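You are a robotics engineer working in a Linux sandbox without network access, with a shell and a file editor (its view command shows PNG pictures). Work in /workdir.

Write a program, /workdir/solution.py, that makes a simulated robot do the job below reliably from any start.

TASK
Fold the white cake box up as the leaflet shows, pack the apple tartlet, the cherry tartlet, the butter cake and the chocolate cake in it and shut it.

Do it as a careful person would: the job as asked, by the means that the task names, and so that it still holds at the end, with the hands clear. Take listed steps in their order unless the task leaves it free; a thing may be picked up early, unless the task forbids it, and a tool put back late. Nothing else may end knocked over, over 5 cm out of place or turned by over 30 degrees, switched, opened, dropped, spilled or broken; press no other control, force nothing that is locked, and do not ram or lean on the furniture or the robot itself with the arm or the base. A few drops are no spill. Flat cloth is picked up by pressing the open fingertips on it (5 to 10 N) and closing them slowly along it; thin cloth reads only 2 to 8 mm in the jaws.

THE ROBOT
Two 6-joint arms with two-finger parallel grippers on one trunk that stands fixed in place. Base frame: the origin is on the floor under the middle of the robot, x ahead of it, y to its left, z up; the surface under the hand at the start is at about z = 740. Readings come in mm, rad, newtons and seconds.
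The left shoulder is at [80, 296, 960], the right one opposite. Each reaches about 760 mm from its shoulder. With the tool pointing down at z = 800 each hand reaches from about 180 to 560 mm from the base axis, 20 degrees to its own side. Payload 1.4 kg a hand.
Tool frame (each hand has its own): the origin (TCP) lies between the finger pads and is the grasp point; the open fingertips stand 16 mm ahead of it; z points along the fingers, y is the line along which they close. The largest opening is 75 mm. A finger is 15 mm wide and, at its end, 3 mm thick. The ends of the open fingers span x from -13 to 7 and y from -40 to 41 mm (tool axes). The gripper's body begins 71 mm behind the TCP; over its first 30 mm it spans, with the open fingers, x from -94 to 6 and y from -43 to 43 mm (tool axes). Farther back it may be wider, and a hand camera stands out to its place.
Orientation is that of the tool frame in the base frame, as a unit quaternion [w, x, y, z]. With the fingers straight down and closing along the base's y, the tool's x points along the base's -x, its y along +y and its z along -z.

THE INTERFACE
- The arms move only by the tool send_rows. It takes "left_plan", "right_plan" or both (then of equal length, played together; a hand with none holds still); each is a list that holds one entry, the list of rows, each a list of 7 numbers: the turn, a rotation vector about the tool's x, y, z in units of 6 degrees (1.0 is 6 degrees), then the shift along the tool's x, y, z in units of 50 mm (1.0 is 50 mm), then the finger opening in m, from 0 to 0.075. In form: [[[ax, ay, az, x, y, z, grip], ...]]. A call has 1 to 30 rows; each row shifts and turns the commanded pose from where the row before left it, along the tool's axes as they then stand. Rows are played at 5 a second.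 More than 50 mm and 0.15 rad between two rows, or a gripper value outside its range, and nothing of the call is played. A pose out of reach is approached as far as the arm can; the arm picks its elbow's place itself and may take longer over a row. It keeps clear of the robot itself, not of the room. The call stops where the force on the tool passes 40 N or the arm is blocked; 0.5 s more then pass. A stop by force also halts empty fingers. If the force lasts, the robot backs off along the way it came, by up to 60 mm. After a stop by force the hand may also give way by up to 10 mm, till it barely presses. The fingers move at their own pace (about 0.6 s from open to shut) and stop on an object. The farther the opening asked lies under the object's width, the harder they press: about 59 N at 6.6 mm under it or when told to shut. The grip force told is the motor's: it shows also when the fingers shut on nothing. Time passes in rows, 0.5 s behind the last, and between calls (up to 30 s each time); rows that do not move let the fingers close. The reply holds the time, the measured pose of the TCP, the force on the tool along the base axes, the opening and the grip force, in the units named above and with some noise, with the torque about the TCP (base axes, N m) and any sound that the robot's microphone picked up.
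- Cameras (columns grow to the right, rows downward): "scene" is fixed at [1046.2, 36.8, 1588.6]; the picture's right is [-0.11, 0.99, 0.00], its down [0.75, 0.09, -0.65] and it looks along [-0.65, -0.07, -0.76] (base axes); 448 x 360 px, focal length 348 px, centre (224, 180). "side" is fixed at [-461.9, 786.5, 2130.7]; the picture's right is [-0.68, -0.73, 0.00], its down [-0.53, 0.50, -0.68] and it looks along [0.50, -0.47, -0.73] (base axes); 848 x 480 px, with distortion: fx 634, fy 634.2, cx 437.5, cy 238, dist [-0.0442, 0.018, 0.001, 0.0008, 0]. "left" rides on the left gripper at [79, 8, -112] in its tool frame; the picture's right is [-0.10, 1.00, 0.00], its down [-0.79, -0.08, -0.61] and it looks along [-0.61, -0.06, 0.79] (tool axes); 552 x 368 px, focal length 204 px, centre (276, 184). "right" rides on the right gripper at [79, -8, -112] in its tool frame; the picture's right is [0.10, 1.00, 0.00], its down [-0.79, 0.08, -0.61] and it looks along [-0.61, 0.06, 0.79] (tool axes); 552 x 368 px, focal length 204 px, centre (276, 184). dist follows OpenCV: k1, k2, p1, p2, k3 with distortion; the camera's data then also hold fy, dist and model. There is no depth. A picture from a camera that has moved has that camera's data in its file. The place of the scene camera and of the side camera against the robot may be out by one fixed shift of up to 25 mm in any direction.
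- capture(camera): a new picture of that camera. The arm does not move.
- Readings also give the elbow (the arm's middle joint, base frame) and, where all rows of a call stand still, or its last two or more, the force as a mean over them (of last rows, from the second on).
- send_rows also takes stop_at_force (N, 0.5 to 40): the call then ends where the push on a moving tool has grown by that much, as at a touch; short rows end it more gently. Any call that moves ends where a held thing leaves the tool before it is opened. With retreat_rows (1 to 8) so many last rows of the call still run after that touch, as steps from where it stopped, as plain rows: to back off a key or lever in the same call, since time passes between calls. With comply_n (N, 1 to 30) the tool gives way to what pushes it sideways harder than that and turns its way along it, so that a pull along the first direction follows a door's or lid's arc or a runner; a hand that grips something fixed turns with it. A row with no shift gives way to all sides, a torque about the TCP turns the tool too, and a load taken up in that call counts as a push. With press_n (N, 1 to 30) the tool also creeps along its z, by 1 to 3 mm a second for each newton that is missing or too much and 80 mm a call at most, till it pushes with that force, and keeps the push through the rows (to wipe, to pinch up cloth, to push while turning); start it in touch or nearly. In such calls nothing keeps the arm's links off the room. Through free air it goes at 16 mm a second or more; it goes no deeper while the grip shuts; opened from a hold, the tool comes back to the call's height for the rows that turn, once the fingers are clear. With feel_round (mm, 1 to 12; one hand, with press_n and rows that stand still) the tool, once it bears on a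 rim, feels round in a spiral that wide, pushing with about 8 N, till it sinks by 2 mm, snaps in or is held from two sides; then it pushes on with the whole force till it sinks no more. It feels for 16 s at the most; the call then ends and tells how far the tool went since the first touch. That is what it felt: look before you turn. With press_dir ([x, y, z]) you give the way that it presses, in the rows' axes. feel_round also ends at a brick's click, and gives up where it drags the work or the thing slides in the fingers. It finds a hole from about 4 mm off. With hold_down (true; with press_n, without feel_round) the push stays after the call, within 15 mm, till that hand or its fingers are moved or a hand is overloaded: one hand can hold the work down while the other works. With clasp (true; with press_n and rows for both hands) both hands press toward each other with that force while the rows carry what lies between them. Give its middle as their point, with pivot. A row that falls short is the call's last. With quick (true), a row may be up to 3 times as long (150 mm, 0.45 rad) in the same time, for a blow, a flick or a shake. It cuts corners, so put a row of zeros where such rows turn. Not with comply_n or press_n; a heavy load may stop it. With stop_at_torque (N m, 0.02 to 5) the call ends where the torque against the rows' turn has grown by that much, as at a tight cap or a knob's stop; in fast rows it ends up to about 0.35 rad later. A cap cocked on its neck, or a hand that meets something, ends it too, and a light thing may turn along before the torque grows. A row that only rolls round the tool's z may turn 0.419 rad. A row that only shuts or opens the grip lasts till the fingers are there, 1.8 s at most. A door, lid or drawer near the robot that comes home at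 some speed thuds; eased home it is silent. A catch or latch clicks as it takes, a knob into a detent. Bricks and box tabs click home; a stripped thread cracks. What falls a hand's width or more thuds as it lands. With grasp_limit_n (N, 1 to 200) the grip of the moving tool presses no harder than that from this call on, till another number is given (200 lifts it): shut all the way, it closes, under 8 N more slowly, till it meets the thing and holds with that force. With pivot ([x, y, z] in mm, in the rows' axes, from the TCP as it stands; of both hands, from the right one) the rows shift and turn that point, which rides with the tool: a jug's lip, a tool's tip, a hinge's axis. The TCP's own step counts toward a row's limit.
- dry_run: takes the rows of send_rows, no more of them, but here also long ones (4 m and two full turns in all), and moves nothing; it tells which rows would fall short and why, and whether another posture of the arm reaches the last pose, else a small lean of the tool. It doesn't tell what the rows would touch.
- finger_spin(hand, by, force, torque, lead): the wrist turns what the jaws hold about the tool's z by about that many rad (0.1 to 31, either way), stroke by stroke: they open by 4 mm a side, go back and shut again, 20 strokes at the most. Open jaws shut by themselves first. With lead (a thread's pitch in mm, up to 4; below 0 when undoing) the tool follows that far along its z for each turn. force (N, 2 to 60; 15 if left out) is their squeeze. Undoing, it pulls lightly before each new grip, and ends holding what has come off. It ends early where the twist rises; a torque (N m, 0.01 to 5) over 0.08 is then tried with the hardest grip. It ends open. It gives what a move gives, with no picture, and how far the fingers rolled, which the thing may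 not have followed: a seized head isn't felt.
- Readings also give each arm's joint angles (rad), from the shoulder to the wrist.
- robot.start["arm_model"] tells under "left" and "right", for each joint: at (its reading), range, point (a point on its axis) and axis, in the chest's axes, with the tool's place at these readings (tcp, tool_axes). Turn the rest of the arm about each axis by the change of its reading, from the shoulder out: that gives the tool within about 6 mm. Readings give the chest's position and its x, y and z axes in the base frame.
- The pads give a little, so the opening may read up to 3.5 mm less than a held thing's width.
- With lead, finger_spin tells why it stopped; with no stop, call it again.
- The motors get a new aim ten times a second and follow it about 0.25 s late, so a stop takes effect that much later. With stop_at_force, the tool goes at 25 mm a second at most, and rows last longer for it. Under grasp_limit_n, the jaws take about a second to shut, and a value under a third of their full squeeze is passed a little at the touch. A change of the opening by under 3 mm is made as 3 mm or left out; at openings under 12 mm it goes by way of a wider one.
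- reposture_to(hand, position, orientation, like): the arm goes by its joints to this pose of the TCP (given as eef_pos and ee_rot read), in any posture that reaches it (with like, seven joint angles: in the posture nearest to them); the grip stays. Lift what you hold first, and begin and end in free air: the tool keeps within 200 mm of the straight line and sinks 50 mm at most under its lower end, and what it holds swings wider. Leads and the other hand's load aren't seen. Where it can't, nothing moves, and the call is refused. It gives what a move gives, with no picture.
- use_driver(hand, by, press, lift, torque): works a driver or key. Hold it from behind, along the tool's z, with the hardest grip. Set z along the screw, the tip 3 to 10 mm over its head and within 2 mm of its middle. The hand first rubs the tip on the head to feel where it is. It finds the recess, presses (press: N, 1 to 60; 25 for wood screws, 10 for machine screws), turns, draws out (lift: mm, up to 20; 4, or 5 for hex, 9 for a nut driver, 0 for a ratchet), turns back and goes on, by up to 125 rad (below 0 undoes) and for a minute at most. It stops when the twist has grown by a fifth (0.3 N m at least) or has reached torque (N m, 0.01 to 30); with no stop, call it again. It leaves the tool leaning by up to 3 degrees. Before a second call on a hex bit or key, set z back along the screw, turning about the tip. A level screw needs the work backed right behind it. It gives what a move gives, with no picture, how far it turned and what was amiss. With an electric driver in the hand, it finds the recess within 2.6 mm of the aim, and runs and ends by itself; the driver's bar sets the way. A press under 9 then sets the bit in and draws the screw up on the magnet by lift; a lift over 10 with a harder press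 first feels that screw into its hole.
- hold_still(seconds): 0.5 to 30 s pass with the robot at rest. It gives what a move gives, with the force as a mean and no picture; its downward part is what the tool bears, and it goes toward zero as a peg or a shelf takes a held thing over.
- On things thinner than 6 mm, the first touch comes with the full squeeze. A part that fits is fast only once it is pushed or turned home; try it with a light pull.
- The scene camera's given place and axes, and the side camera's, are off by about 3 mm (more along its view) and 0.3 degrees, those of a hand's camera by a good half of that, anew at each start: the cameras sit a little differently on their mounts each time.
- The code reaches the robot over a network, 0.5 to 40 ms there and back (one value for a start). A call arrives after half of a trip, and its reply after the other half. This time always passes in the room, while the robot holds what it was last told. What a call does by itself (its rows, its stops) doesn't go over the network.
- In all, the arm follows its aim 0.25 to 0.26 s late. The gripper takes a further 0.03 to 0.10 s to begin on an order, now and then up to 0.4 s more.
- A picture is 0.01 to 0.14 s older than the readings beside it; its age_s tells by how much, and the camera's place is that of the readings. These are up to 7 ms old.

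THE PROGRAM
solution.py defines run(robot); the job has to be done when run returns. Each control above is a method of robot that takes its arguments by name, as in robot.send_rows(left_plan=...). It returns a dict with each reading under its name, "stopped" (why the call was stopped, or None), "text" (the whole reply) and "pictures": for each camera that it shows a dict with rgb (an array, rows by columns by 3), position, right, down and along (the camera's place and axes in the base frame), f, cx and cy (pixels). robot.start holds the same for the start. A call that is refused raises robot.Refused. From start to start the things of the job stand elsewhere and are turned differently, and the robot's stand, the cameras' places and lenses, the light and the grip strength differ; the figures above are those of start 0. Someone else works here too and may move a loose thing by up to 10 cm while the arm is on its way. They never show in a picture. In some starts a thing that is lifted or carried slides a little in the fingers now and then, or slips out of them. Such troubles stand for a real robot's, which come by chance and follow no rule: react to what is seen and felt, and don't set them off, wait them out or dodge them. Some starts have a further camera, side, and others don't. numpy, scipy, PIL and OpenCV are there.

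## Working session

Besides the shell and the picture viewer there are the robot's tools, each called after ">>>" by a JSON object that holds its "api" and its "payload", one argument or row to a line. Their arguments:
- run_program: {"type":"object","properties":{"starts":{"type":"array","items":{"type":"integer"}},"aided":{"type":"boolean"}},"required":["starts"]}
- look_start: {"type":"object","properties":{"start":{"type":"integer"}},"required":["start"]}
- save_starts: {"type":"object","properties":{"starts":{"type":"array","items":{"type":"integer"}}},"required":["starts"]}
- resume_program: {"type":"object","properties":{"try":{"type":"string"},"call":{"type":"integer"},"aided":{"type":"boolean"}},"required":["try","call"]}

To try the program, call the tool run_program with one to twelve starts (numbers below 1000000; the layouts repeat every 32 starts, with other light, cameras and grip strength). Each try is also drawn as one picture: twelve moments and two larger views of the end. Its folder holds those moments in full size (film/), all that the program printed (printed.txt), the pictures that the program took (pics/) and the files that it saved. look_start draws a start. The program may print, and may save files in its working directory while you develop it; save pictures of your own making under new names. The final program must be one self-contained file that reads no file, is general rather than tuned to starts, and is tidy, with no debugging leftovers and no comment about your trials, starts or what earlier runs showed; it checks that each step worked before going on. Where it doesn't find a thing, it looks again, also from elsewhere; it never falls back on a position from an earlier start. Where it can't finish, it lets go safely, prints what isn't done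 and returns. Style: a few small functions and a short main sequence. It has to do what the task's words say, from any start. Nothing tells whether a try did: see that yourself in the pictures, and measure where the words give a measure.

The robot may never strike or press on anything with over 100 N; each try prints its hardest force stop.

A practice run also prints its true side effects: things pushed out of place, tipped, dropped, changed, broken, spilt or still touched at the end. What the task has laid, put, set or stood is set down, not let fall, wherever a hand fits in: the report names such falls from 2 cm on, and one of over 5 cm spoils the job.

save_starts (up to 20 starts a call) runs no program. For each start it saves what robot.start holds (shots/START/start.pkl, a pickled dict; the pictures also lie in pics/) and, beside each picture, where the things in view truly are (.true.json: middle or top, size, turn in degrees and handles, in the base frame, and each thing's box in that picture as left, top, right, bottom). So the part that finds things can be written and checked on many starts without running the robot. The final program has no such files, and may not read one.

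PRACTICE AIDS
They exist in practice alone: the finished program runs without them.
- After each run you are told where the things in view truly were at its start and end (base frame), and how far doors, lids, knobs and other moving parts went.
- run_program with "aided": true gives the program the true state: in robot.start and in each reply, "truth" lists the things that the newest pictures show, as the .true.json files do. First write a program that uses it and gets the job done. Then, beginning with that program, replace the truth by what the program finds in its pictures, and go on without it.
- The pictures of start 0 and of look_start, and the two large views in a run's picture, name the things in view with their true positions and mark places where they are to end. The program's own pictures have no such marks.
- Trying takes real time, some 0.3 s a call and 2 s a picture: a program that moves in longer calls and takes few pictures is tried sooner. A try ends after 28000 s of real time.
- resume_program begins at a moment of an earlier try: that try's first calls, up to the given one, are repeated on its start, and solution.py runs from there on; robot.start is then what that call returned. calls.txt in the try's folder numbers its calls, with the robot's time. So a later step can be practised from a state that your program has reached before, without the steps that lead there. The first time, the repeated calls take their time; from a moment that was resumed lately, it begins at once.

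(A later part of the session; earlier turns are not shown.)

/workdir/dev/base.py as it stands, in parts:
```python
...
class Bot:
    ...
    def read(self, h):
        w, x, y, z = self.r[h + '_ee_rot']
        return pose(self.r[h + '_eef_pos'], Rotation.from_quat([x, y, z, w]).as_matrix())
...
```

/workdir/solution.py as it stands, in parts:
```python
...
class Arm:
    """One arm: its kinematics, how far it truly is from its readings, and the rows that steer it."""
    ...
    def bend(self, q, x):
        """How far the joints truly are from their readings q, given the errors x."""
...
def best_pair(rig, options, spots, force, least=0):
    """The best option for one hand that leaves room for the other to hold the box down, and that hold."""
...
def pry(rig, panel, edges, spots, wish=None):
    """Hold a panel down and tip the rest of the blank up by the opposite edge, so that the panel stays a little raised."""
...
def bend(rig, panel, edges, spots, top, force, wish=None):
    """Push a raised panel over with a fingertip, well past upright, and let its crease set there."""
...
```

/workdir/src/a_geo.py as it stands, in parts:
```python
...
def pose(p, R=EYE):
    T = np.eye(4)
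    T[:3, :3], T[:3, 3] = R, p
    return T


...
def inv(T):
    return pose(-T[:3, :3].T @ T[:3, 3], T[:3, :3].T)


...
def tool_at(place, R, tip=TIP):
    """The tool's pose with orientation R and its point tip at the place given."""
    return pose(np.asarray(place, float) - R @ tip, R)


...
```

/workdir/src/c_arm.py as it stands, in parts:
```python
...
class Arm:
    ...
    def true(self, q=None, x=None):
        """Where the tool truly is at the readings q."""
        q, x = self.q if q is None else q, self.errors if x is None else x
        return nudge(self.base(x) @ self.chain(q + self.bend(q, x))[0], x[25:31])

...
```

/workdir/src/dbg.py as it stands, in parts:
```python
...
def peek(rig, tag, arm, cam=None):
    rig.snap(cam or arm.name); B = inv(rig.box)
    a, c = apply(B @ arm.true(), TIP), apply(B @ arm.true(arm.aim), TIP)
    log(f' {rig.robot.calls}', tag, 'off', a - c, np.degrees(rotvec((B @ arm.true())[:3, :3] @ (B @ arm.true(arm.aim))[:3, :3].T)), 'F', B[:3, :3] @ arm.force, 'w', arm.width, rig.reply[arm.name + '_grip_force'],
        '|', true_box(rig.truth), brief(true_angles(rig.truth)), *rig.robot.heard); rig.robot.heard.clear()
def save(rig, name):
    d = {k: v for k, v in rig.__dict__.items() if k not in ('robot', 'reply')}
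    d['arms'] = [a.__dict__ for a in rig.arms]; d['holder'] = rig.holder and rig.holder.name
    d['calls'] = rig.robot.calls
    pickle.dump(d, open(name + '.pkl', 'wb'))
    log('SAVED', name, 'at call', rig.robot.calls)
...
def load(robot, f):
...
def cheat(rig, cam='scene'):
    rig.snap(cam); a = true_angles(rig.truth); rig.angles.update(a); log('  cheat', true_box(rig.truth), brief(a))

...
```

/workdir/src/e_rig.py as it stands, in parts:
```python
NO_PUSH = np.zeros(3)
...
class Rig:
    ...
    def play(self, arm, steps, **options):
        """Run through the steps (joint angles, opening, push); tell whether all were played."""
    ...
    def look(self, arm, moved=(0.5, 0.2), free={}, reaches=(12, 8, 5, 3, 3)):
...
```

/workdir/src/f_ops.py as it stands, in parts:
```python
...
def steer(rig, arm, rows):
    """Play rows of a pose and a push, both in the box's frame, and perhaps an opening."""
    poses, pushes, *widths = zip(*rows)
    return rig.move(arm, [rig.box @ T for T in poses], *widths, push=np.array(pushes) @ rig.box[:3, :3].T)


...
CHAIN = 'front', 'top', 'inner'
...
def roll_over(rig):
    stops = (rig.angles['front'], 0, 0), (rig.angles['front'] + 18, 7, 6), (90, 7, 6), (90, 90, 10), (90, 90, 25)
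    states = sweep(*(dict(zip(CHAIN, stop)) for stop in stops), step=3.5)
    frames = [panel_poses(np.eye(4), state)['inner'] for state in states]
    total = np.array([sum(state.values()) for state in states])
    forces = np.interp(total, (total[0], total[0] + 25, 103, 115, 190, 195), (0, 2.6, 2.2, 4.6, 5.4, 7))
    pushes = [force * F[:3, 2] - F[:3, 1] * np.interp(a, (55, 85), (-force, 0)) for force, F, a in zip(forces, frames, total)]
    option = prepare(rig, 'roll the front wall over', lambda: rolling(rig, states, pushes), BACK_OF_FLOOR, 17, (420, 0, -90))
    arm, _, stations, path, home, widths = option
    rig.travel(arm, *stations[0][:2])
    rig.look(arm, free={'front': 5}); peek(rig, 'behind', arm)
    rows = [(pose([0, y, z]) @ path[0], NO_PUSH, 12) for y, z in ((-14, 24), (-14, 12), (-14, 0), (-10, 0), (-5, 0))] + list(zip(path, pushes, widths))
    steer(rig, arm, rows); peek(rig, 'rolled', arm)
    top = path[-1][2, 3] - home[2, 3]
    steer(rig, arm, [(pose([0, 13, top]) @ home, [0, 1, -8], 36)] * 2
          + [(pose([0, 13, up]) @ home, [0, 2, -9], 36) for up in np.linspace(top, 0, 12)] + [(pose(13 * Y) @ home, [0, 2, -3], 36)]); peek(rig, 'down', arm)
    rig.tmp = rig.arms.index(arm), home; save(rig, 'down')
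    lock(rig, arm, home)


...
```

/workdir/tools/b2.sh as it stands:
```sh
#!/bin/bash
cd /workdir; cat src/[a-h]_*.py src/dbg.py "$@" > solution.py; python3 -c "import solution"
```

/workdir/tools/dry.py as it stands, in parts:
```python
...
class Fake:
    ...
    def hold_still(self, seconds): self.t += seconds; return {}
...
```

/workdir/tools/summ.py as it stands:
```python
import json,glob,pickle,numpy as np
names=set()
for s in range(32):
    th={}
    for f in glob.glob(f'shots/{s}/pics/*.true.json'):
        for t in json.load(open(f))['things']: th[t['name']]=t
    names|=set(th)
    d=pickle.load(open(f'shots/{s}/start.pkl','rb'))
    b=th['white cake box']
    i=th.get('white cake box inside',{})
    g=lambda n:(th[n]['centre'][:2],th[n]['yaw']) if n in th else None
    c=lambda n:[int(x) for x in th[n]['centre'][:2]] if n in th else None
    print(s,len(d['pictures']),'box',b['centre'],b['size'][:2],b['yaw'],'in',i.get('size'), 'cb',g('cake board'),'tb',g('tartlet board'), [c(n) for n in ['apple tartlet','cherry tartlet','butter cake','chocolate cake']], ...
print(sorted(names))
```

View /workdir/view/out.png

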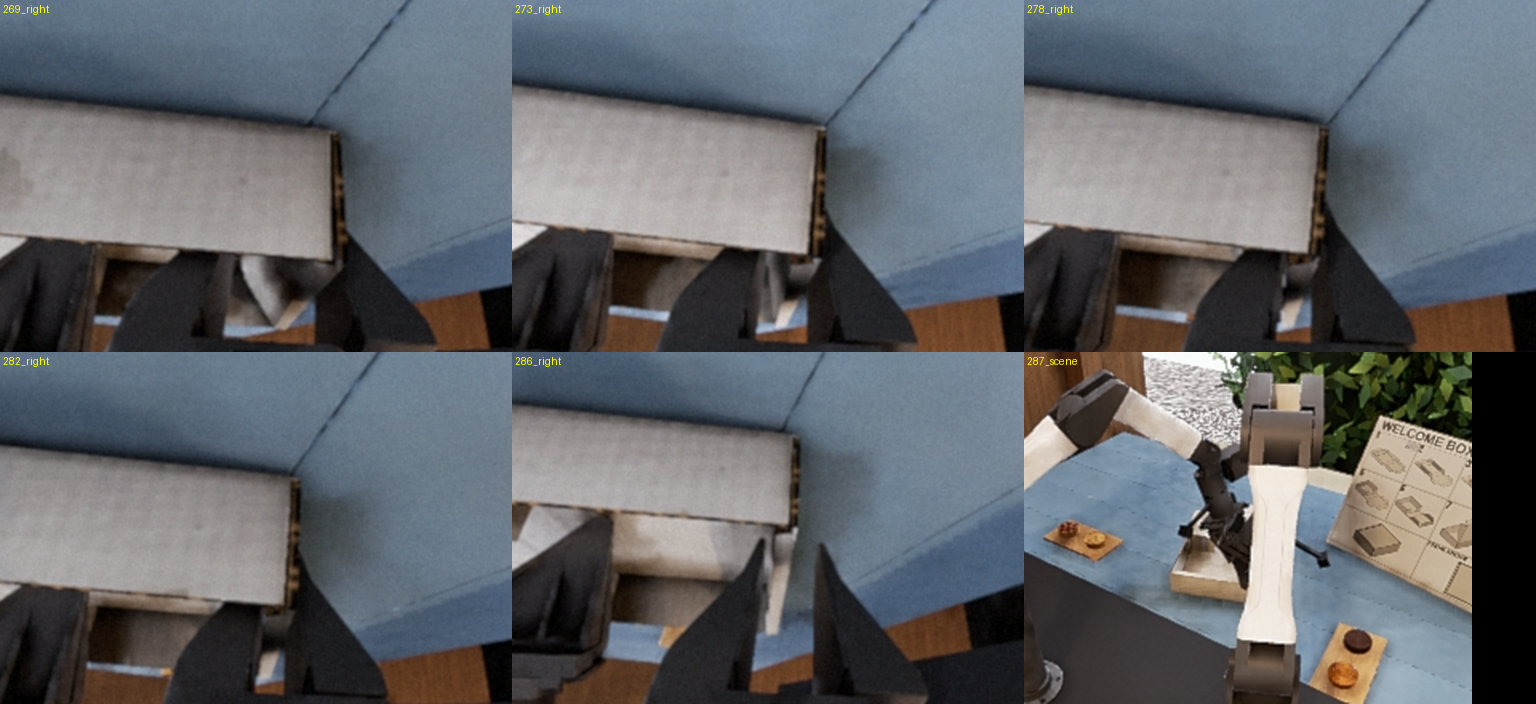

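```bash
cd /workdir; cat > dev/g8.py <<'E'
def run(robot):
    rig = load(robot, '034_start20/locked')
    rig.place = np.array([426., -7, -70])
    arm = rig.arms[0]
    rig.look(arm, (3, 1))
    R = (inv(rig.box) @ arm.true(arm.aim))[:3, :3]
    T = tool_at([45, -69, 51.5 + 5 * abs(R[2, 0])], R)
    steer(rig, arm, [(pose(up * Z) @ T, NO_PUSH, 2) for up in (20, 20, 20, 12, 6, 3)]); peek(rig, 'above', arm)
    for f in (5, 10, 15, 20, 25, 30):
        steer(rig, arm, [(T, [0, 0, -f + 2], 2), (T, [0, 0, -f], 2), (T, [0, 0, -f], 2)]); peek(rig, f'press {f}', arm)
    rig.robot.hold_still(seconds=5); peek(rig, 'held', arm)
    steer(rig, arm, [(T, [0, 0, -15], 2), (T, NO_PUSH, 2), (pose(20 * Z) @ T, NO_PUSH, 2)]); peek(rig, 'off', arm)
    rig.robot.hold_still(seconds=10); peek(rig, 'later', arm)
    save(rig, 'pressed')
E
tools/b2.sh dev/g8.py; sed -i 's/cut -c1-${2:-210}/cut -c1-${2:-260}/' tools/L
```

```text
(no output)
```

>>> {"api": "resume_program", "payload": {
  "try": "034_start20",
  "call": 242,
  "aided": true
}}

```text
start 20: the program ran to its end; ended at 541 s after 21 calls; force stops 0; side effects: cake box is still touched; cake box front is still touched; cake box inner is still touched; picture: runs/035_start20/film.png
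truly, at the start (base frame, mm): white cake box middle [403.0, 38.0, 741.0], turned -104.0 degrees; apple tartlet middle [360.0, 291.0, 757.0], turned 1.0 degrees; white cake box inside top [405.0, 38.0, 743.0], turned -104.0 degrees; cherry tartlet middle [359.0, 377.0, 757.0], turned 41.0 degrees; butter cake middle [294.0, -331.0, 757.0], turned -6.0 degrees; chocolate cake middle [380.0, -324.0, 757.0], turned 34.0 degrees; white cake box right side middle [377.0, -69.0, 741.0], turned to 0.0 degrees (shut 90.0, open 0.0); white cake box right front ear middle [280.0, -44.0, 741.0], turned to -0.0 degrees (shut 90.0, open 0.0); white cake box left front ear middle [333.0, 169.0, 741.0], turned to -0.0 degrees (shut 90.0, open 0.0); white cake box right back ear middle [471.0, -92.0, 741.0], turned to 0.0 degrees (shut 90.0, open 0.0); white cake box front wall middle [308.0, 62.0, 741.0], turned to -0.0 degrees (shut 90.0, open 0.0); white cake box wall top middle [282.0, 68.0, 741.0], turned to -0.0 degrees (shut 90.0, open 0.0); white cake box inner wall middle [257.0, 75.0, 741.0], turned to 0.0 degrees (shut 90.0, open 0.0); white cake box left side middle [430.0, 145.0, 741.0], turned to 0.0 degrees (shut 90.0, open 0.0); white cake box back wall middle [498.0, 15.0, 741.0], turned to -0.0 degrees (shut 90.0, open 0.0); tartlet board middle [359.0, 334.0, 744.0], turned 1.0 degrees
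truly, at the end (base frame, mm): white cake box middle [413.0, 2.0, 752.0], turned -72.0 degrees; apple tartlet middle [360.0, 291.0, 757.0], turned 1.0 degrees; white cake box inside top [415.0, 2.0, 754.0], turned -72.0 degrees; cherry tartlet middle [359.0, 377.0, 757.0], turned 41.0 degrees; butter cake middle [294.0, -331.0, 757.0], turned -6.0 degrees; chocolate cake middle [380.0, -324.0, 757.0], turned 34.0 degrees; white cake box right front ear middle [368.0, -74.0, 787.0], turned to 89.6 degrees (shut 90.0, open 0.0); white cake box right back ear middle [502.0, -33.0, 766.0], turned to 91.8 degrees (shut 90.0, open 0.0); white cake box back wall middle [506.0, 32.0, 742.0], turned to 7.9 degrees (shut 90.0, open 0.0); white cake box wall top middle [353.0, -18.0, 810.0], turned to 69.1 degrees (shut 90.0, open 0.0); white cake box left back ear middle [463.0, 82.0, 766.0], turned to 91.9 degrees (shut 90.0, open 0.0); white cake box inner wall middle [355.0, -18.0, 788.0], turned to 105.1 degrees (shut 90.0, open 0.0); white cake box front wall middle [347.0, -21.0, 787.0], turned to 89.5 degrees (shut 90.0, open 0.0); white cake box right side middle [444.0, -80.0, 776.0], turned to 88.8 degrees (shut 90.0, open 0.0); white cake box left side middle [389.0, 85.0, 776.0], turned to 88.3 degrees (shut 90.0, open 0.0); white cake box left front ear middle [332.0, 36.0, 787.0], turned to 89.6 degrees (shut 90.0, open 0.0)
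truly, parts that move: white cake box right side turns from 90 (shut) to 0 (open) degrees: 0 at the start, 0 to 90.1 on the way, 88.8 at the end; white cake box right front ear turns from 90 (shut) to 0 (open) degrees: -0 at the start, -0 to 99.9 on the way, 89.6 at the end; white cake box left front ear turns from 90 (shut) to 0 (open) degrees: -0 at the start, -0 to 93.3 on the way, 89.6 at the end; white cake box right back ear turns from 90 (shut) to 0 (open) degrees: 0 at the start, 0 to 92.1 on the way, 91.8 at the end; white cake box front wall turns from 90 (shut) to 0 (open) degrees: -0 at the start, -0 to 91 on the way, 89.5 at the end; white cake box wall top turns from 90 (shut) to 0 (open) degrees: -0 at the start, -0 to 97.1 on the way, 69.1 at the end; white cake box inner wall turns from 90 (shut) to 0 (open) degrees: 0 at the start, 0 to 108.5 on the way, 105.1 at the end; white cake box left side turns from 90 (shut) to 0 (open) degrees: 0 at the start, 0 to 90.7 on the way, 88.3 at the end
```

```bash
cd /workdir; tools/L | tail -16
```

```text
  look243 166 181 277 [ 2.7 -2.1 -4.2  0.  -0.5  0.2] 
 245 above off [ 3.  -5.1 -0.9] [-0.8 -1.2 -0.9] F [ 1.  -0.6  0.6] w 8.6 35.9 | [421.   3. 747. -72.   3.] bac=2.9 fro=89.7 inn=105.6 lbe=91.9 lfe=89.6 ls=88.5 rbe=91.8 rfe=89.6 rs=88.8 top=73.5
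 247 press 5 off [ 4.3 -7.8 -8.8] [-1.7 -1.4 -0.9] F [-0.2 -1.5  4.2] w 8.6 36.8 | [420.   3. 742. -72.   0.] fro=89.6 inn=101.3 lbe=91.9 lfe=89.6 ls=88.7 rbe=91.8 rfe=89.6 rs=88.8 top=79.0
 249 press 10 off [ 4.4 -8.5 -9.4] [-1.7 -1.6 -0.8] F [ 1.2 -0.   8.2] w 8.6 36.1 | [420.   3. 742. -72.   0.] fro=89.6 inn=101.3 lbe=91.9 lfe=89.6 ls=88.7 rbe=91.8 rfe=89.6 rs=88.8 top=79.0
 251 press 15 off [  6.2  -8.7 -10.3] [-1.9 -1.8 -0.9] F [-1.   0.6 12.7] w 8.6 36.1 | [420.   3. 742. -72.   0.] fro=89.6 inn=101.3 lbe=91.9 lfe=89.6 ls=88.7 rbe=91.8 rfe=89.6 rs=88.8 top=79.1
 253 press 20 off [  6.3  -8.9 -10.6] [-1.9 -1.9 -0.9] F [ 0.2  0.2 19.1] w 8.6 36.3 | [420.   3. 742. -72.   0.] fro=89.6 inn=101.3 lbe=91.9 lfe=89.6 ls=88.7 rbe=91.8 rfe=89.6 rs=88.8 top=79.1
 255 press 25 off [  6.7 -10.8 -11.8] [-2.2 -2.  -0.8] F [-0.3 -0.7 22.6] w 8.6 36.6 | [420.   3. 742. -72.   0.] fro=89.6 inn=101.3 lbe=91.9 lfe=89.6 ls=88.7 rbe=91.8 rfe=89.6 rs=88.8 top=79.1
 257 press 30 off [  6.5 -13.2 -14.5] [-2.7 -2.2 -0.7] F [-0.1  0.1 27. ] w 8.6 36.8 | [420.   3. 742. -72.   0.] fro=89.6 inn=101.2 lbe=91.9 lfe=89.6 ls=88.7 rbe=91.8 rfe=89.6 rs=88.8 top=79.2
 259 held off [  6.5 -13.2 -14.5] [-2.7 -2.2 -0.7] F [-0.1  0.1 27. ] w 8.6 36.8 | [420.   3. 742. -72.   0.] fro=89.6 inn=100.9 lbe=91.9 lfe=89.6 ls=88.7 rbe=91.8 rfe=89.6 rs=88.8 top=79.5
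 261 off off [ 3.2 -7.5 -7.4] [-1.8 -1.  -0.8] F [ 0.  -0.2 -3.6] w 8.6 36.0 | [413.   2. 752. -72.   8.] bac=7.9 fro=89.6 inn=107.0 lbe=91.9 lfe=89.6 ls=88.3 rbe=91.8 rfe=89.6 rs=88.8 top=69.4
 263 later off [ 3.2 -7.5 -7.4] [-1.8 -1.  -0.8] F [ 0.  -0.2 -3.6] w 8.6 36.0 | [413.   2. 752. -72.   8.] bac=7.9 fro=89.5 inn=105.1 lbe=91.9 lfe=89.6 ls=88.3 rbe=91.8 rfe=89.6 rs=88.8 top=69.1
SAVED pressed at call 263
```

```bash
cd /workdir; sed -i 's|    steer(rig, arm, \[(pose(up \* Z) @ T, NO_PUSH, 2) for up in (20, 20, 20, 12, 6, 3)\])|    rig.go(arm, rig.box @ pose(25 * Z) @ T); steer(rig, arm, [(pose(up * Z) @ T, NO_PUSH, 0) for up in (20, 20, 20, 12, 6, 3)])|; s|, 2)|, 0)|g; s|(5, 10, 15, 20, 25, 30)|(6, 12, 18, 24, 32)|' dev/g8.py; cat dev/g8.py; tools/b2.sh dev/g8.py
```

```text
def run(robot):
    rig = load(robot, '034_start20/locked')
    rig.place = np.array([426., -7, -70])
    arm = rig.arms[0]
    rig.look(arm, (3, 1))
    R = (inv(rig.box) @ arm.true(arm.aim))[:3, :3]
    T = tool_at([45, -69, 51.5 + 5 * abs(R[2, 0])], R)
    rig.go(arm, rig.box @ pose(25 * Z) @ T); steer(rig, arm, [(pose(up * Z) @ T, NO_PUSH, 0) for up in (20, 20, 20, 12, 6, 3)]); peek(rig, 'above', arm)
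    for f in (6, 12, 18, 24, 32):
        steer(rig, arm, [(T, [0, 0, -f + 2], 0), (T, [0, 0, -f], 0), (T, [0, 0, -f], 0)]); peek(rig, f'press {f}', arm)
    rig.robot.hold_still(seconds=5); peek(rig, 'held', arm)
    steer(rig, arm, [(T, [0, 0, -15], 0), (T, NO_PUSH, 0), (pose(20 * Z) @ T, NO_PUSH, 0)]); peek(rig, 'off', arm)
    rig.robot.hold_still(seconds=10); peek(rig, 'later', arm)
    save(rig, 'pressed')
```

>>> {"api": "resume_program", "payload": {
  "try": "034_start20",
  "call": 242,
  "aided": true
}}

```text
start 20: the program ran to its end; ended at 541 s after 20 calls; force stops 0; side effects: none; picture: runs/036_start20/film.png
truly, at the start (base frame, mm): white cake box middle [403.0, 38.0, 741.0], turned -104.0 degrees; apple tartlet middle [360.0, 291.0, 757.0], turned 1.0 degrees; white cake box inside top [405.0, 38.0, 743.0], turned -104.0 degrees; cherry tartlet middle [359.0, 377.0, 757.0], turned 41.0 degrees; butter cake middle [294.0, -331.0, 757.0], turned -6.0 degrees; chocolate cake middle [380.0, -324.0, 757.0], turned 34.0 degrees; white cake box right side middle [377.0, -69.0, 741.0], turned to 0.0 degrees (shut 90.0, open 0.0); white cake box right front ear middle [280.0, -44.0, 741.0], turned to -0.0 degrees (shut 90.0, open 0.0); white cake box left front ear middle [333.0, 169.0, 741.0], turned to -0.0 degrees (shut 90.0, open 0.0); white cake box right back ear middle [471.0, -92.0, 741.0], turned to 0.0 degrees (shut 90.0, open 0.0); white cake box front wall middle [308.0, 62.0, 741.0], turned to -0.0 degrees (shut 90.0, open 0.0); white cake box wall top middle [282.0, 68.0, 741.0], turned to -0.0 degrees (shut 90.0, open 0.0); white cake box inner wall middle [257.0, 75.0, 741.0], turned to 0.0 degrees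 (shut 90.0, open 0.0); white cake box left side middle [430.0, 145.0, 741.0], turned to 0.0 degrees (shut 90.0, open 0.0); white cake box back wall middle [498.0, 15.0, 741.0], turned to -0.0 degrees (shut 90.0, open 0.0); tartlet board middle [359.0, 334.0, 744.0], turned 1.0 degrees
truly, at the end (base frame, mm): white cake box middle [425.0, -7.0, 742.0], turned -70.0 degrees; apple tartlet middle [360.0, 291.0, 757.0], turned 1.0 degrees; white cake box inside top [427.0, -7.0, 743.0], turned -70.0 degrees; cherry tartlet middle [359.0, 377.0, 757.0], turned 41.0 degrees; butter cake middle [294.0, -331.0, 757.0], turned -6.0 degrees; chocolate cake middle [380.0, -324.0, 757.0], turned 34.0 degrees; white cake box back wall middle [517.0, 26.0, 742.0], turned to -0.1 degrees (shut 90.0, open 0.0); white cake box right back ear middle [512.0, -40.0, 765.0], turned to 91.8 degrees (shut 90.0, open 0.0); white cake box wall top middle [358.0, -31.0, 789.0], turned to 90.2 degrees (shut 90.0, open 0.0); white cake box left back ear middle [470.0, 73.0, 765.0], turned to 92.0 degrees (shut 90.0, open 0.0); white cake box inner wall middle [362.0, -30.0, 765.0], turned to 88.9 degrees (shut 90.0, open 0.0); white cake box front wall middle [355.0, -32.0, 765.0], turned to 89.4 degrees (shut 90.0, open 0.0); white cake box right side middle [455.0, -89.0, 765.0], turned to 89.2 degrees (shut 90.0, open 0.0); white cake box left side middle [396.0, 75.0, 765.0], turned to 89.2 degrees (shut 90.0, open 0.0); white cake box lid middle [604.0, 58.0, 741.0], turned to 0.1 degrees (shut 90.0, open 0.0); white cake box right lid wing middle [641.0, -35.0, 742.0], turned to 1.3 degrees (shut 90.0, open 0.0)
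truly, parts that move: white cake box right side turns from 90 (shut) to 0 (open) degrees: 0 at the start, 0 to 89.2 on the way, 89.2 at the end; white cake box right front ear turns from 90 (shut) to 0 (open) degrees: -0 at the start, -0 to -0 on the way, -0 at the end; white cake box left front ear turns from 90 (shut) to 0 (open) degrees: -0 at the start, -0 to -0 on the way, -0 at the end; white cake box right back ear turns from 90 (shut) to 0 (open) degrees: 0 at the start, 0 to 91.8 on the way, 91.8 at the end; white cake box front wall turns from 90 (shut) to 0 (open) degrees: -0 at the start, -0 to 89.6 on the way, 89.4 at the end; white cake box wall top turns from 90 (shut) to 0 (open) degrees: -0 at the start, -0 to 90.2 on the way, 90.2 at the end; white cake box inner wall turns from 90 (shut) to 0 (open) degrees: 0 at the start, 0 to 102.2 on the way, 88.9 at the end; white cake box left side turns from 90 (shut) to 0 (open) degrees: 0 at the start, 0 to 89.2 on the way, 89.2 at the end
```

```bash
cd /workdir; tools/L | tail -16
```

```text
  look243 162 173 269 [ 2.9 -2.1 -4.2  0.  -0.5  0.2] 
 246 above off [-0.6 -1.4 -0.2] [-0.1  0.1 -0.4] F [1.6 0.2 2.3] w 0.0 38.4 | [426.  -7. 742. -70.   0.] fro=89.6 inn=102.2 lbe=92.0 ls=88.6 rbe=91.8 rs=88.8 top=76.7
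 248 press 6 off [ 1.3 -5.  -3.5] [-0.9 -0.4 -0.4] F [0.4 0.5 4.9] w 0.0 38.8 | [426.  -7. 742. -70.   0.] fro=89.5 inn=98.5 lbe=92.0 ls=88.7 rbe=91.8 rs=88.8 top=80.5 heard=click, click
 250 press 12 off [ 2.7 -5.  -4.5] [-0.9 -0.7 -0.4] F [-0.4  0.7 12.7] w 0.0 38.9 | [426.  -7. 742. -70.   0.] fro=89.5 inn=98.5 lbe=92.0 ls=88.7 rbe=91.8 rs=88.8 top=80.5
 252 press 18 off [ 3.8 -5.4 -5.6] [-1.  -0.9 -0.5] F [-0.7  0.2 18.4] w 0.0 38.5 | [426.  -7. 742. -70.   0.] fro=89.5 inn=96.6 lbe=92.0 ls=88.8 rbe=91.8 rs=88.8 top=82.5
 254 press 24 off [ 3.9 -8.1 -8. ] [-1.4 -1.  -0.3] F [ 0.2  0.2 23.9] w 0.0 38.7 | [426.  -7. 742. -70.   0.] fro=89.6 inn=92.6 lbe=92.0 ls=89.0 rbe=91.8 rs=89.0 top=86.5
 256 press 32 off [  4.  -11.3 -12.8] [-2.1 -1.4 -0.3] F [ 0.2 -0.1 29. ] w 0.0 37.8 | [426.  -7. 742. -70.   0.] fro=89.6 inn=89.6 lbe=92.0 ls=89.2 rbe=91.8 rs=89.2 top=89.5
 258 held off [  4.  -11.3 -12.8] [-2.1 -1.4 -0.3] F [ 0.2 -0.1 29. ] w 0.0 37.8 | [426.  -7. 742. -70.   0.] fro=89.6 inn=88.9 lbe=92.0 ls=89.2 rbe=91.8 rs=89.2 top=90.2
 260 off off [ 0.1 -5.  -2.4] [-0.9 -0.1 -0.4] F [-0.4  1.8 -0.6] w 0.0 38.6 | [425.  -7. 742. -70.   0.] fro=89.4 inn=88.9 lbe=92.0 ls=89.2 rbe=91.8 rs=89.2 top=90.2
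 262 later off [ 0.1 -5.  -2.4] [-0.9 -0.1 -0.4] F [-0.4  1.8 -0.6] w 0.0 38.6 | [425.  -7. 742. -70.   0.] fro=89.4 inn=88.9 lbe=92.0 ls=89.2 rbe=91.8 rs=89.2 top=90.2
SAVED pressed at call 262
```

```bash
cd /workdir
python3 - <<'E'
s=open('/workdir/src/f_ops.py').read()
i=s.index("    rig.tmp = rig.arms.index(arm)")
s=s[:i]+'''    steer(rig, arm, [(pose(max(w - 10, 0) / 2 * Y) @ home, [0, 2, -1], w) for w in (32, 28, 24, 20, 16, 12, 8, 4, 0, 0, 0)]); peek(rig, 'squeezed', arm)
    rig.angles.update(dict.fromkeys(CHAIN, 90))
    steer(rig, arm, [(pose(up * Z) @ home, NO_PUSH, 24) for up in (0, 0, 10, 25, 40, 55, 68)])
    rig.look(arm, (4, 2))
    top = pose([0, 1.5, 48]) @ home
    steer(rig, arm, [(pose(up * Z) @ top, -force * Z, 0) for up, force in ((20, 0), (20, 0), (12, 0), (6, 0), (2, 0), (0, 3), (0, 8), (0, 14), (0, 20), (0, 26), (0, 30))]); peek(rig, 'pressed', arm)
    rig.robot.hold_still(seconds=3)
    steer(rig, arm, [(pose(up * Z) @ top, -force * Z) for up, force in ((0, 20), (0, 10), (0, 0), (15, 0), (30, 0))]); peek(rig, 'locked', arm)
'''
open('/workdir/src/f_ops.py','w').write(s)
E
cat tools/map2.py; python3 tools/summ.py | head -40
```

```text
import sys,time,os; sys.path.insert(0,'/workdir')
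os.environ['OMP_NUM_THREADS'] = os.environ['OPENBLAS_NUM_THREADS'] = '1'
from solution import *
from multiprocessing import Pool
rig=load(None,'024_start20/bentr'); rig.things={}
for a in rig.arms: a.errors=Arm.TYPICAL.copy()
rig.angles={'left side':86,'right side':86}
def opts(ear,lo,top,vary):
    s,e=np.sign(np.mean(PANELS[ear][3],0)); sq=np.cross(PANELS[ear][2],Z)
    ang=np.linspace(lo,top,6)
    frames=[(panel_poses(rig.box,{**rig.angles,ear:a})[ear],rig.scene([ear],**{ear:a})) for a in ang]
    for arm,l0,l1,flip,r in itertools.product(rig.arms,(0,-12,12,-24,24),(0,-12,12,-24,24) if vary else (None,),(1,-1),(32,)):
        st=[]
        for (P,sc),l in zip(frames,np.linspace(l0,l0 if l1 is None else l1,6)):
            R=turn(Z,l)@facing(Z,-s*X,0,flip)
            st.append((P@tool_at([s*112,e*(70.7+r),0],R),4,sc))
        yield arm,0,st,flip
def best(ear,vary):
    for top in (156,150,143,135):
      for lo in (0,20,40):
        b=rig.ranked(opts(ear,lo,top,vary))
        if b and b[0][0]>=5: return f'{top}{b[0][1][0].name[0]}{lo//10}'
    return '-----'
def row(a):
    yaw,x,vary=a; out=[[],[]]
    for y in (-120,-60,0,60,120):
        rig.place=np.array([x,y,yaw])
        out[0].append(best('right front ear',vary)); out[1].append(best('right back ear',vary))
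    return f'{yaw} {x} '+' | '.join(' '.join(r) for r in out)
with Pool(2) as p:
  for vary in (0,1):
    print('vary',vary,'right front ear | right back ear; y=-120..120')
    for r in p.imap(row,[(yaw,x,vary) for yaw in (-115,-90,-65) for x in (330,370,410,450)]): print(r)
0 4 box [377.0, 157.0, 741.0] [173.0, 148.0] -110.0 in [146.0, 111.0] cb ([380.0, -149.0], -168.0) tb ([403.0, 375.0], 62.0) [[441, 354], [365, 395], [371, -107], [389, -191]] 960.0 [1.0, 0.0, 0.0]
1 4 box [429.0, -17.0, 741.0] [173.0, 148.0] -68.0 in [146.0, 111.0] cb None tb ([357.0, 302.0], 4.0) [[360, 259], [354, 345], [531, -291], [531, -377]] 959.9 [1.0, 0.0, 0.0]
2 4 box [473.0, 197.0, 741.0] [173.0, 148.0] -70.0 in [146.0, 111.0] cb ([563.0, -205.0], 40.0) tb ([467.0, 478.0], -161.0) [[453, 519], [481, 438], [591, -238], [536, -172]] 960.1 [1.0, 0.0, 0.0]
3 4 box [408.0, -87.0, 741.0] [173.0, 148.0] -67.0 in [146.0, 111.0] cb None tb ([352.0, 255.0], 154.0) [[370, 294], [333, 216], [507, -286], [554, -359]] 959.9 [1.0, 0.0, 0.0]
4 4 box [468.0, 69.0, 741.0] [173.0, 148.0] 95.0 in [146.0, 111.0] cb ([318.0, -299.0], 154.0) tb None [[266, 327], [351, 339], [337, -260], [299, -338]] 959.9 [1.0, 0.0, 0.0]
5 4 box [402.0, 20.0, 741.0] [173.0, 148.0] -111.0 in [146.0, 111.0] cb ([365.0, -271.0], 98.0) tb ([467.0, 314.0], -11.0) [[459, 272], [475, 356], [408, -265], [323, -277]] 959.9 [1.0, 0.0, 0.0]
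6 4 box [405.0, -21.0, 741.0] [173.0, 148.0] -102.0 in [146.0, 111.0] cb None tb None [[394, 322], [429, 401], [332, -402], [416, -385]] 960.1 [1.0, 0.0, 0.0]
7 4 box [457.0, -94.0, 741.0] [173.0, 148.0] -99.0 in [146.0, 111.0] cb ([410.0, -300.0], 106.0) tb ([376.0, 210.0], -53.0) [[342, 184], [410, 236], [451, -289], [368, -312]] 960.0 [1.0, 0.0, 0.0]
8 4 box [335.0, -4.0, 741.0] [173.0, 148.0] -86.0 in [146.0, 111.0] cb None tb ([301.0, 349.0], 116.0) [[340, 368], [262, 331], [554, -258], [469, -272]] 959.9 [1.0, 0.0, 0.0]
9 4 box [408.0, -30.0, 741.0] [173.0, 148.0] -46.0 in [146.0, 111.0] cb ([362.0, -314.0], 118.0) tb ([283.0, 298.0], -10.0) [[275, 255], [290, 340], [400, -293], [324, -334]] 959.9 [1.0, 0.0, 0.0]
10 4 box [391.0, 61.0, 741.0] [173.0, 148.0] -112.0 in [146.0, 111.0] cb None tb ([359.0, 348.0], -79.0) [[317, 340], [401, 357], [327, -239], [385, -303]] 960.1 [1.0, 0.0, 0.0]
11 4 box [449.0, 70.0, 741.0] [173.0, 148.0] -97.0 in [146.0, 111.0] cb ([437.0, -242.0], 26.0) tb ([498.0, 300.0], -61.0) [[460, 279], [536, 320], [456, -280], [418, -203]] 960.0 [1.0, 0.0, 0.0]
12 4 box [447.0, -102.0, 741.0] [173.0, 148.0] -57.0 in [146.0, 111.0] cb ([375.0, -416.0], -96.0) tb ([403.0, 185.0], 64.0) [[442, 166], [365, 204], [332, -412], [418, -421]] 959.9 [1.0, 0.0, 0.0]
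13 4 box [464.0, 5.0, 741.0] [173.0, 148.0] -60.0 in [146.0, 111.0] cb ([536.0, -260.0], -5.0) tb ([461.0, 367.0], 68.0) [[501, 350], [421, 383], [532, -303], [540, -217]] 959.9 [1.0, 0.0, 0.0]
14 4 box [416.0, 178.0, 741.0] [173.0, 148.0] -73.0 in [146.0, 111.0] cb ([426.0, -164.0], -15.0) tb ([366.0, 414.0], 62.0) [[404, 394], [328, 434], [415, -206], [437, -123]] 959.9 [1.0, 0.0, 0.0]
15 4 box [325.0, 109.0, 741.0] [173.0, 148.0] -98.0 in [146.0, 111.0] cb ([355.0, -137.0], -91.0) tb ([409.0, 419.0], 160.0) [[424, 459], [394, 379], [312, -136], [398, -138]] 959.9 [1.0, 0.0, 0.0]
16 4 box [411.0, -59.0, 741.0] [173.0, 148.0] -57.0 in [146.0, 111.0] cb None tb ([350.0, 287.0], -151.0) [[329, 325], [371, 250], [403, -383], [317, -388]] 960.1 [1.0, 0.0, 0.0]
17 4 box [395.0, 28.0, 741.0] [173.0, 148.0] -55.0 in [146.0, 111.0] cb ([405.0, -295.0], 42.0) tb ([289.0, 308.0], 40.0) [[317, 274], [262, 341], [434, -327], [377, -262]] 960.2 [1.0, 0.0, 0.0]
18 4 box [338.0, 122.0, 741.0] [173.0, 148.0] -99.0 in [146.0, 111.0] cb ([362.0, -191.0], 165.0) tb ([327.0, 394.0], -167.0) [[317, 435], [337, 352], [373, -150], [351, -233]] 960.0 [1.0, 0.0, 0.0]
19 4 box [383.0, -23.0, 741.0] [173.0, 148.0] -105.0 in [146.0, 111.0] cb ([361.0, -321.0], 14.0) tb None [[405, 346], [461, 281], [371, -363], [350, -279]] 960.0 [1.0, 0.0, 0.0]
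20 4 box [403.0, 38.0, 741.0] [173.0, 148.0] -104.0 in [146.0, 111.0] cb None tb ([359.0, 334.0], 1.0) [[360, 291], [359, 377], [294, -331], [380, -324]] 959.9 [1.0, 0.0, 0.0]
21 4 box [520.0, 147.0, 741.0] [173.0, 148.0] 79.0 in [146.0, 111.0] cb ([453.0, -298.0], -20.0) tb None [[630, 418], [547, 439], [438, -338], [468, -258]] 960.0 [1.0, 0.0, 0.0]
22 4 box [386.0, 13.0, 741.0] [173.0, 148.0] 69.0 in [146.0, 111.0] cb ([326.0, -302.0], -149.0) tb None [[351, 392], [339, 307], [303, -265], [348, -339]] 960.0 [1.0, 0.0, 0.0]
23 4 box [490.0, 160.0, 741.0] [173.0, 148.0] -43.0 in [146.0, 111.0] cb ([476.0, -275.0], 122.0) tb ([459.0, 438.0], -39.0) [[432, 404], [486, 471], [512, -252], [439, -298]] 960.1 [1.0, 0.0, 0.0]
24 4 box [408.0, 129.0, 741.0] [173.0, 148.0] -92.0 in [146.0, 111.0] cb None tb ([409.0, 354.0], 114.0) [[448, 372], [369, 337], [425, -272], [349, -232]] 960.2 [1.0, 0.0, 0.0]
25 4 box [401.0, 128.0, 741.0] [173.0, 148.0] -123.0 in [146.0, 111.0] cb ([457.0, -189.0], 72.0) tb None [[551, 314], [535, 399], [498, -202], [416, -175]] 960.2 [1.0, 0.0, 0.0]
26 4 box [358.0, 48.0, 741.0] [173.0, 148.0] 161.0 in [146.0, 111.0] cb None tb ([368.0, 401.0], -156.0) [[350, 440], [386, 361], [530, -313], [446, -332]] 960.0 [1.0, 0.0, 0.0]
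27 4 box [346.0, -85.0, 741.0] [173.0, 148.0] -90.0 in [146.0, 111.0] cb ([327.0, -308.0], -99.0) tb ([318.0, 194.0], 99.0) [[360, 201], [275, 187], [285, -301], [370, -314]] 959.9 [1.0, 0.0, 0.0]
28 4 box [449.0, 65.0, 741.0] [173.0, 148.0] -108.0 in [146.0, 111.0] cb None tb ([539.0, 430.0], -86.0) [[496, 427], [581, 434], [556, -252], [552, -338]] 960.1 [1.0, 0.0, 0.0]
29 4 box [465.0, -44.0, 741.0] [173.0, 148.0] -114.0 in [146.0, 111.0] cb ([370.0, -390.0], -69.0) tb ([360.0, 190.0], 83.0) [[402, 185], [317, 195], [330, -405], [410, -374]] 960.0 [1.0, 0.0, 0.0]
30 4 box [414.0, 112.0, 741.0] [173.0, 148.0] -81.0 in [146.0, 111.0] cb ([448.0, -140.0], -28.0) tb ([412.0, 398.0], 135.0) [[442, 429], [382, 368], [428, -178], [468, -102]] 959.9 [1.0, 0.0, 0.0]
31 4 box [359.0, 65.0, 741.0] [173.0, 148.0] -88.0 in [146.0, 111.0] cb ([387.0, -228.0], -77.0) tb None [[528, 269], [446, 297], [345, -238], [429, -218]] 960.1 [1.0, 0.0, 0.0]
['apple tartlet', 'butter cake', 'cake board', 'cherry tartlet', 'chocolate cake', 'tartlet board', 'white cake box', 'white cake box back wall', 'white cake box front wall', 'white cake box inner wall', 'white cake box inside', 'white cake box left back ear', 'white cake box left front ear', 'white cake box left lid wing', 'white cake box left side', 'white cake box lid', 'white cake box lid flap', 'white cake box right back ear', 'white cake box right front ear', 'white cake box right lid wing', 'white cake box right side', 'white cake box wall top']
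```

```bash
cd /workdir; echo "def run(robot): pass" > dev/none.py; tools/b2.sh dev/none.py; cat > tools/map3.py <<'E'
import sys,time,os; sys.path.insert(0,'/workdir')
os.environ['OMP_NUM_THREADS'] = os.environ['OPENBLAS_NUM_THREADS'] = '1'
import solution as S
from solution import *
from multiprocessing import Pool
rig=load(None,'036_start20/pressed'); rig.things={}; rig.holder=None
for a in rig.arms: a.errors=Arm.TYPICAL.copy()
base=dict(rig.angles)
class Got(Exception): pass
def prep(rig, what, ways, spots=(), force=15, wish=None):
    for least in (8,0):
        p=best_pair(rig, ways(), spots, force, least)
        if p: raise Got(p[0][0].name[0].upper() if least else p[0][0].name[0])
    raise Got('-')
S.prepare=prep
E=[(121.5,y) for y in (190,176,210)]
def t(f,ang):
    rig.angles={**base,**ang}
    try: f()
    except Got as g: return str(g)
def row(a):
    yaw,x=a; out=[]
    for y in (-120,-60,0,60,120):
        rig.place=np.array([x,y,yaw])
        out.append(t(lambda:pry(rig,'left wing',E,[(99,y) for y in (190,165)]),{})+t(lambda:bend(rig,'left wing',E,[(x,y) for x in (-15,-45) for y in (140,180,220)],158,4.5),{'left wing':9,'right wing':9}))
    return f'{yaw} {x} '+' '.join(out)
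with Pool(2) as p:
    for r in p.imap(row,[(yaw,x) for yaw in (-135,-112,-90,-68,-45) for x in (320,350,380,410)]): print(r,flush=True)
E
time python3 tools/map3.py
```

```text
-135 320 R- R- RL RL RL
-135 350 -- R- R- RL RL
-135 380 -- R- R- R- R-
-135 410 -- -- R- R- R-
-112 320 RL RL RL RL RL
-112 350 Rl RL RL RL RL
-112 380 R- RL RL RL rL
-112 410 -- R- RL rL -L
-90 320 RL RL RL RL rL
-90 350 RL RL RL rL -L
-90 380 RL rL rL rL -L
-90 410 rL rL rL -L -L
-68 320 RL RL rL rL -L
-68 350 RL rL rL -L -L
-68 380 rL rL rL -L -L
-68 410 rL rL -L -L -l
-45 320 RL rL rL -L -L
-45 350 rL rL -L -L -L
-45 380 rL rL -L -L --
-45 410 -L -L -L -L --
real	1m20.162s
user	2m37.235s
sys	0m0.090s
```

```bash
cd /workdir; cat > dev/g9.py <<'E'
WING_EDGES = [(121.5, y) for y in (190, 176, 210)]
def run(robot):
    rig = load(robot, '036_start20/pressed')
    for wing in ('left wing', 'right wing'):
        pry(rig, wing, WING_EDGES, [(99, y) for y in (190, 165)], (345, 0, -90)); cheat(rig); save(rig, 'pried' + wing[0])
    for wing in ('left wing', 'right wing'):
        bend(rig, wing, WING_EDGES, [(x, y) for x in (-15, -45) for y in (140, 180, 220)], 160, 4.5, (345, 0, -90)); cheat(rig); save(rig, 'bent' + wing[0])
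E
tools/b2.sh dev/g9.py; time python3 tools/dry.py -v 20
```

```text
20: ok sim 180s cpu 8s
    plan move [425.  -2. -70.] [345   0 -90]
    plan move the box right 0 hold None
    plan pry up the left wing right 5 hold (-99, 165)
    plan pry up the right wing left 5 hold (99, 165)
    plan bend the left wing left 1 hold (45, 180)
    plan bend the right wing right 6 hold (-45, 140)
real	0m7.912s
user	0m7.882s
sys	0m0.027s
```

>>> {"api": "resume_program", "payload": {
  "try": "036_start20",
  "call": 262,
  "aided": true
}}

```text
start 20: the program crashed; ended at 648 s after 52 calls; force stops 0; side effects: cake box lid is still touched; picture: runs/037_start20/film.png
truly, at the start (base frame, mm): white cake box middle [403.0, 38.0, 741.0], turned -104.0 degrees; apple tartlet middle [360.0, 291.0, 757.0], turned 1.0 degrees; white cake box inside top [405.0, 38.0, 743.0], turned -104.0 degrees; cherry tartlet middle [359.0, 377.0, 757.0], turned 41.0 degrees; butter cake middle [294.0, -331.0, 757.0], turned -6.0 degrees; chocolate cake middle [380.0, -324.0, 757.0], turned 34.0 degrees; white cake box right side middle [377.0, -69.0, 741.0], turned to 0.0 degrees (shut 90.0, open 0.0); white cake box right front ear middle [280.0, -44.0, 741.0], turned to -0.0 degrees (shut 90.0, open 0.0); white cake box left front ear middle [333.0, 169.0, 741.0], turned to -0.0 degrees (shut 90.0, open 0.0); white cake box right back ear middle [471.0, -92.0, 741.0], turned to 0.0 degrees (shut 90.0, open 0.0); white cake box front wall middle [308.0, 62.0, 741.0], turned to -0.0 degrees (shut 90.0, open 0.0); white cake box wall top middle [282.0, 68.0, 741.0], turned to -0.0 degrees (shut 90.0, open 0.0); white cake box inner wall middle [257.0, 75.0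, 741.0], turned to 0.0 degrees (shut 90.0, open 0.0); white cake box left side middle [430.0, 145.0, 741.0], turned to 0.0 degrees (shut 90.0, open 0.0); white cake box back wall middle [498.0, 15.0, 741.0], turned to -0.0 degrees (shut 90.0, open 0.0); tartlet board middle [359.0, 334.0, 744.0], turned 1.0 degrees
truly, at the end (base frame, mm): white cake box middle [341.0, -9.0, 742.0], turned -90.0 degrees; apple tartlet middle [360.0, 291.0, 757.0], turned 1.0 degrees; white cake box inside top [343.0, -9.0, 743.0], turned -90.0 degrees; cherry tartlet middle [359.0, 377.0, 757.0], turned 41.0 degrees; butter cake middle [294.0, -331.0, 757.0], turned -6.0 degrees; chocolate cake middle [380.0, -324.0, 757.0], turned 34.0 degrees; white cake box right lid wing middle [534.0, -109.0, 744.0], turned to 7.2 degrees (shut 90.0, open 0.0); white cake box lid middle [531.0, -10.0, 741.0], turned to 0.0 degrees (shut 90.0, open 0.0); white cake box lid flap middle [619.0, -10.0, 742.0], turned to 0.1 degrees (shut 90.0, open 0.0); white cake box back wall middle [439.0, -9.0, 742.0], turned to -0.0 degrees (shut 90.0, open 0.0); white cake box right back ear middle [411.0, -69.0, 765.0], turned to 91.8 degrees (shut 90.0, open 0.0); white cake box left lid wing middle [535.0, 90.0, 746.0], turned to 14.5 degrees (shut 90.0, open 0.0); white cake box left back ear middle [411.0, 51.0, 765.0], turned to 91.9 degrees (shut 90.0, open 0.0); white cake box right side middle [341.0, -95.0, 765.0], turned to 89.4 degrees (shut 90.0, open 0.0); tartlet board middle [359.0, 334.0, 744.0], turned 1.0 degrees; white cake box left side middle [341.0, 78.0, 765.0], turned to 89.2 degrees (shut 90.0, open 0.0)
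truly, parts that move: white cake box right side turns from 90 (shut) to 0 (open) degrees: 0 at the start, 0 to 89.5 on the way, 89.4 at the end; white cake box right front ear turns from 90 (shut) to 0 (open) degrees: -0 at the start, -0 to 89.6 on the way, 89.6 at the end; white cake box left front ear turns from 90 (shut) to 0 (open) degrees: -0 at the start, -0 to -0 on the way, -0 at the end; white cake box right back ear turns from 90 (shut) to 0 (open) degrees: 0 at the start, 0 to 91.8 on the way, 91.8 at the end; white cake box front wall turns from 90 (shut) to 0 (open) degrees: -0 at the start, -0 to 89.6 on the way, 89.4 at the end; white cake box wall top turns from 90 (shut) to 0 (open) degrees: -0 at the start, -0 to 90.2 on the way, 90.2 at the end; white cake box inner wall turns from 90 (shut) to 0 (open) degrees: 0 at the start, 0 to 102.2 on the way, 88.9 at the end; white cake box left side turns from 90 (shut) to 0 (open) degrees: 0 at the start, 0 to 89.2 on the way, 89.2 at the end
Traceback (most recent call last):
  File "solution.py", line 1066, in run
    bend(rig, wing, WING_EDGES, [(x, y) for x in (-15, -45) for y in (140, 180, 220)], 160, 4.5, (345, 0, -90)); cheat(rig); save(rig, 'bent' + wing[0])
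    ~~~~^^^^^^^^^^^^^^^^^^^^^^^^^^^^^^^^^^^^^^^^^^^^^^^^^^^^^^^^^^^^^^^^^^^^^^^^^^^^^^^^^^^^^^^^^^^^^^^^^^^^^^^
  File "solution.py", line 817, in bend
    option = prepare(rig, 'bend the ' + panel, ways, [(s * x, y) for x, y in spots], 26, wish)
  File "solution.py", line 689, in prepare
    hold_down(rig, hold, force)
    ~~~~~~~~~^^^^^^^^^^^^^^^^^^
  File "solution.py", line 671, in hold_down
    rig.move(holder, down + [T] * 7, push=np.outer([0] * 7 + [0.1, 0.25, 0.45, 0.65, 0.85, 1], -force * Z))
    ~~~~~~~~^^^^^^^^^^^^^^^^^^^^^^^^^^^^^^^^^^^^^^^^^^^^^^^^^^^^^^^^^^^^^^^^^^^^^^^^^^^^^^^^^^^^^^^^^^^^^^^
  File "solution.py", line 511, in move
    raise Trouble(f'the {arm.name} arm was stopped')
<run_path>.Trouble: the right arm was stopped
```

```bash
cd /workdir; tools/L | sed -E 's/ (fro|inn|top|l[bf]e|r[bf]e|ls|rs)=[-0-9.]+//g'
```

```text
plan move [425.  -2. -70.] [345   0 -90]
plan move the box right 0.0 hold None
RESYNC left [ -7.9  -3.3   4.9  -8.6 -13.6  -6.1]
  look269 91 132 344 [ 0.7  0.7  0.5 -0.1  0.1  0.1] right side:88.3/89.2
 272 pinched off [-0.2 -1.1 -0.2] [-0.1 -0.  -0.2] F [0.4 0.4 1.5] w 2.2 49.4 | [426. -10. 742. -70.   0.]
  look275 129 141 364 [ 4.7 -0.9 -1.9  0.  -0.2  0.5] 
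 276 moved off [ 1.4 -0.7 -1.1] [ 0.  -0.1 -0.2] F [ 0.   0.1 -0.9] w 34.1 0.1 | [348.  -8. 742. -91.   0.]
plan pry up the left wing right 4.8 hold (-99, 165)
RESYNC right [ 0.7 -0.8  0.4 -0.1  0.1  0.6]
  look280 180 195 274 [-3.8 -0.2 -2.7 -0.   1.1 -0.4] 
  look283 115 122 147 [-3.   0.2 -1.  -0.3 -0.2  0.2] 
 285 edge off [-2.5 -2.9 -0.6] [-1.   0.8  0. ] F [ 6.9 -0.8  4.3] w 45.8 2.9 | [348.  -8. 742. -91.   0.]
 287 top off [ 2.7 -4.4 -6.8] [-1.4 -0.2  0.1] F [ 6.8 -3.1  2.5] w 45.5 2.3 | [348.  13. 797. -91.  40.] lw=36.3 rw=3.3
  look291 125 128 148 [ 0.3  0.5  1.  -0.3 -0.6  0.4] left wing:9.4/8.5
 292 pried off [ 2.2 -2.4 -4.4] [-0.9 -0.1  0. ] F [-0.7  2.3 -0.4] w 45.1 0.1 | [344.  -9. 742. -90.   0.] lw=8.5
  cheat [344.  -9. 742. -90.   0.] lw=8.5
SAVED priedl at call 293
plan pry up the right wing left 4.8 hold (99, 165)
RESYNC left [-0.8  0.  -0.2  0.1 -0.1 -0.8]
  look297 202 214 274 [-0.1 -1.9 -1.5  0.2 -0.5  0.6] 
  look300 118 122 148 [ 2.5  1.4 -0.4 -0.1 -0.  -0.3] 
 302 edge off [ 3.9 -0.7  4.1] [-0.2 -0.2 -0.2] F [-8.5 -1.3  5.3] w 46.0 2.9 | [343.  -9. 742. -90.   0.] lw=8.1
 304 top off [-2.8 -1.6 -9.2] [-1.   0.6 -0. ] F [-7.5 -4.1  2. ] w 45.8 2.1 | [343. -25. 789. -89.  34.] lw=34.2 rw=30.5
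  look308 110 116 146 [-0.4 -0.2 -0.7 -0.1  0.7 -0.7] right wing:7.0/7.2
 309 pried off [ 0.5 -1.7 -4.5] [-0.8  0.4  0.1] F [ 1.2  1.8 -0.4] w 45.3 0.1 | [341.  -9. 742. -90.   0.] lw=14.5 rw=7.2
  cheat [341.  -9. 742. -90.   0.] lw=14.5 rw=7.2
SAVED priedr at call 310
plan bend the left wing left 1.0 hold (45, 220)
  look313 90 91 118 [ 2.3 -2.   0.4  0.1  0.1 -0.2] 
STOP right stopped in row 13 (right hand): the arm was blocked (hand on something outside); the commanded pose is now the measured one
  File "solution.py", line 511, in move
    raise Trouble(f'the {arm.name} arm was stopped')
<run_path>.Trouble: the right arm was stopped
```

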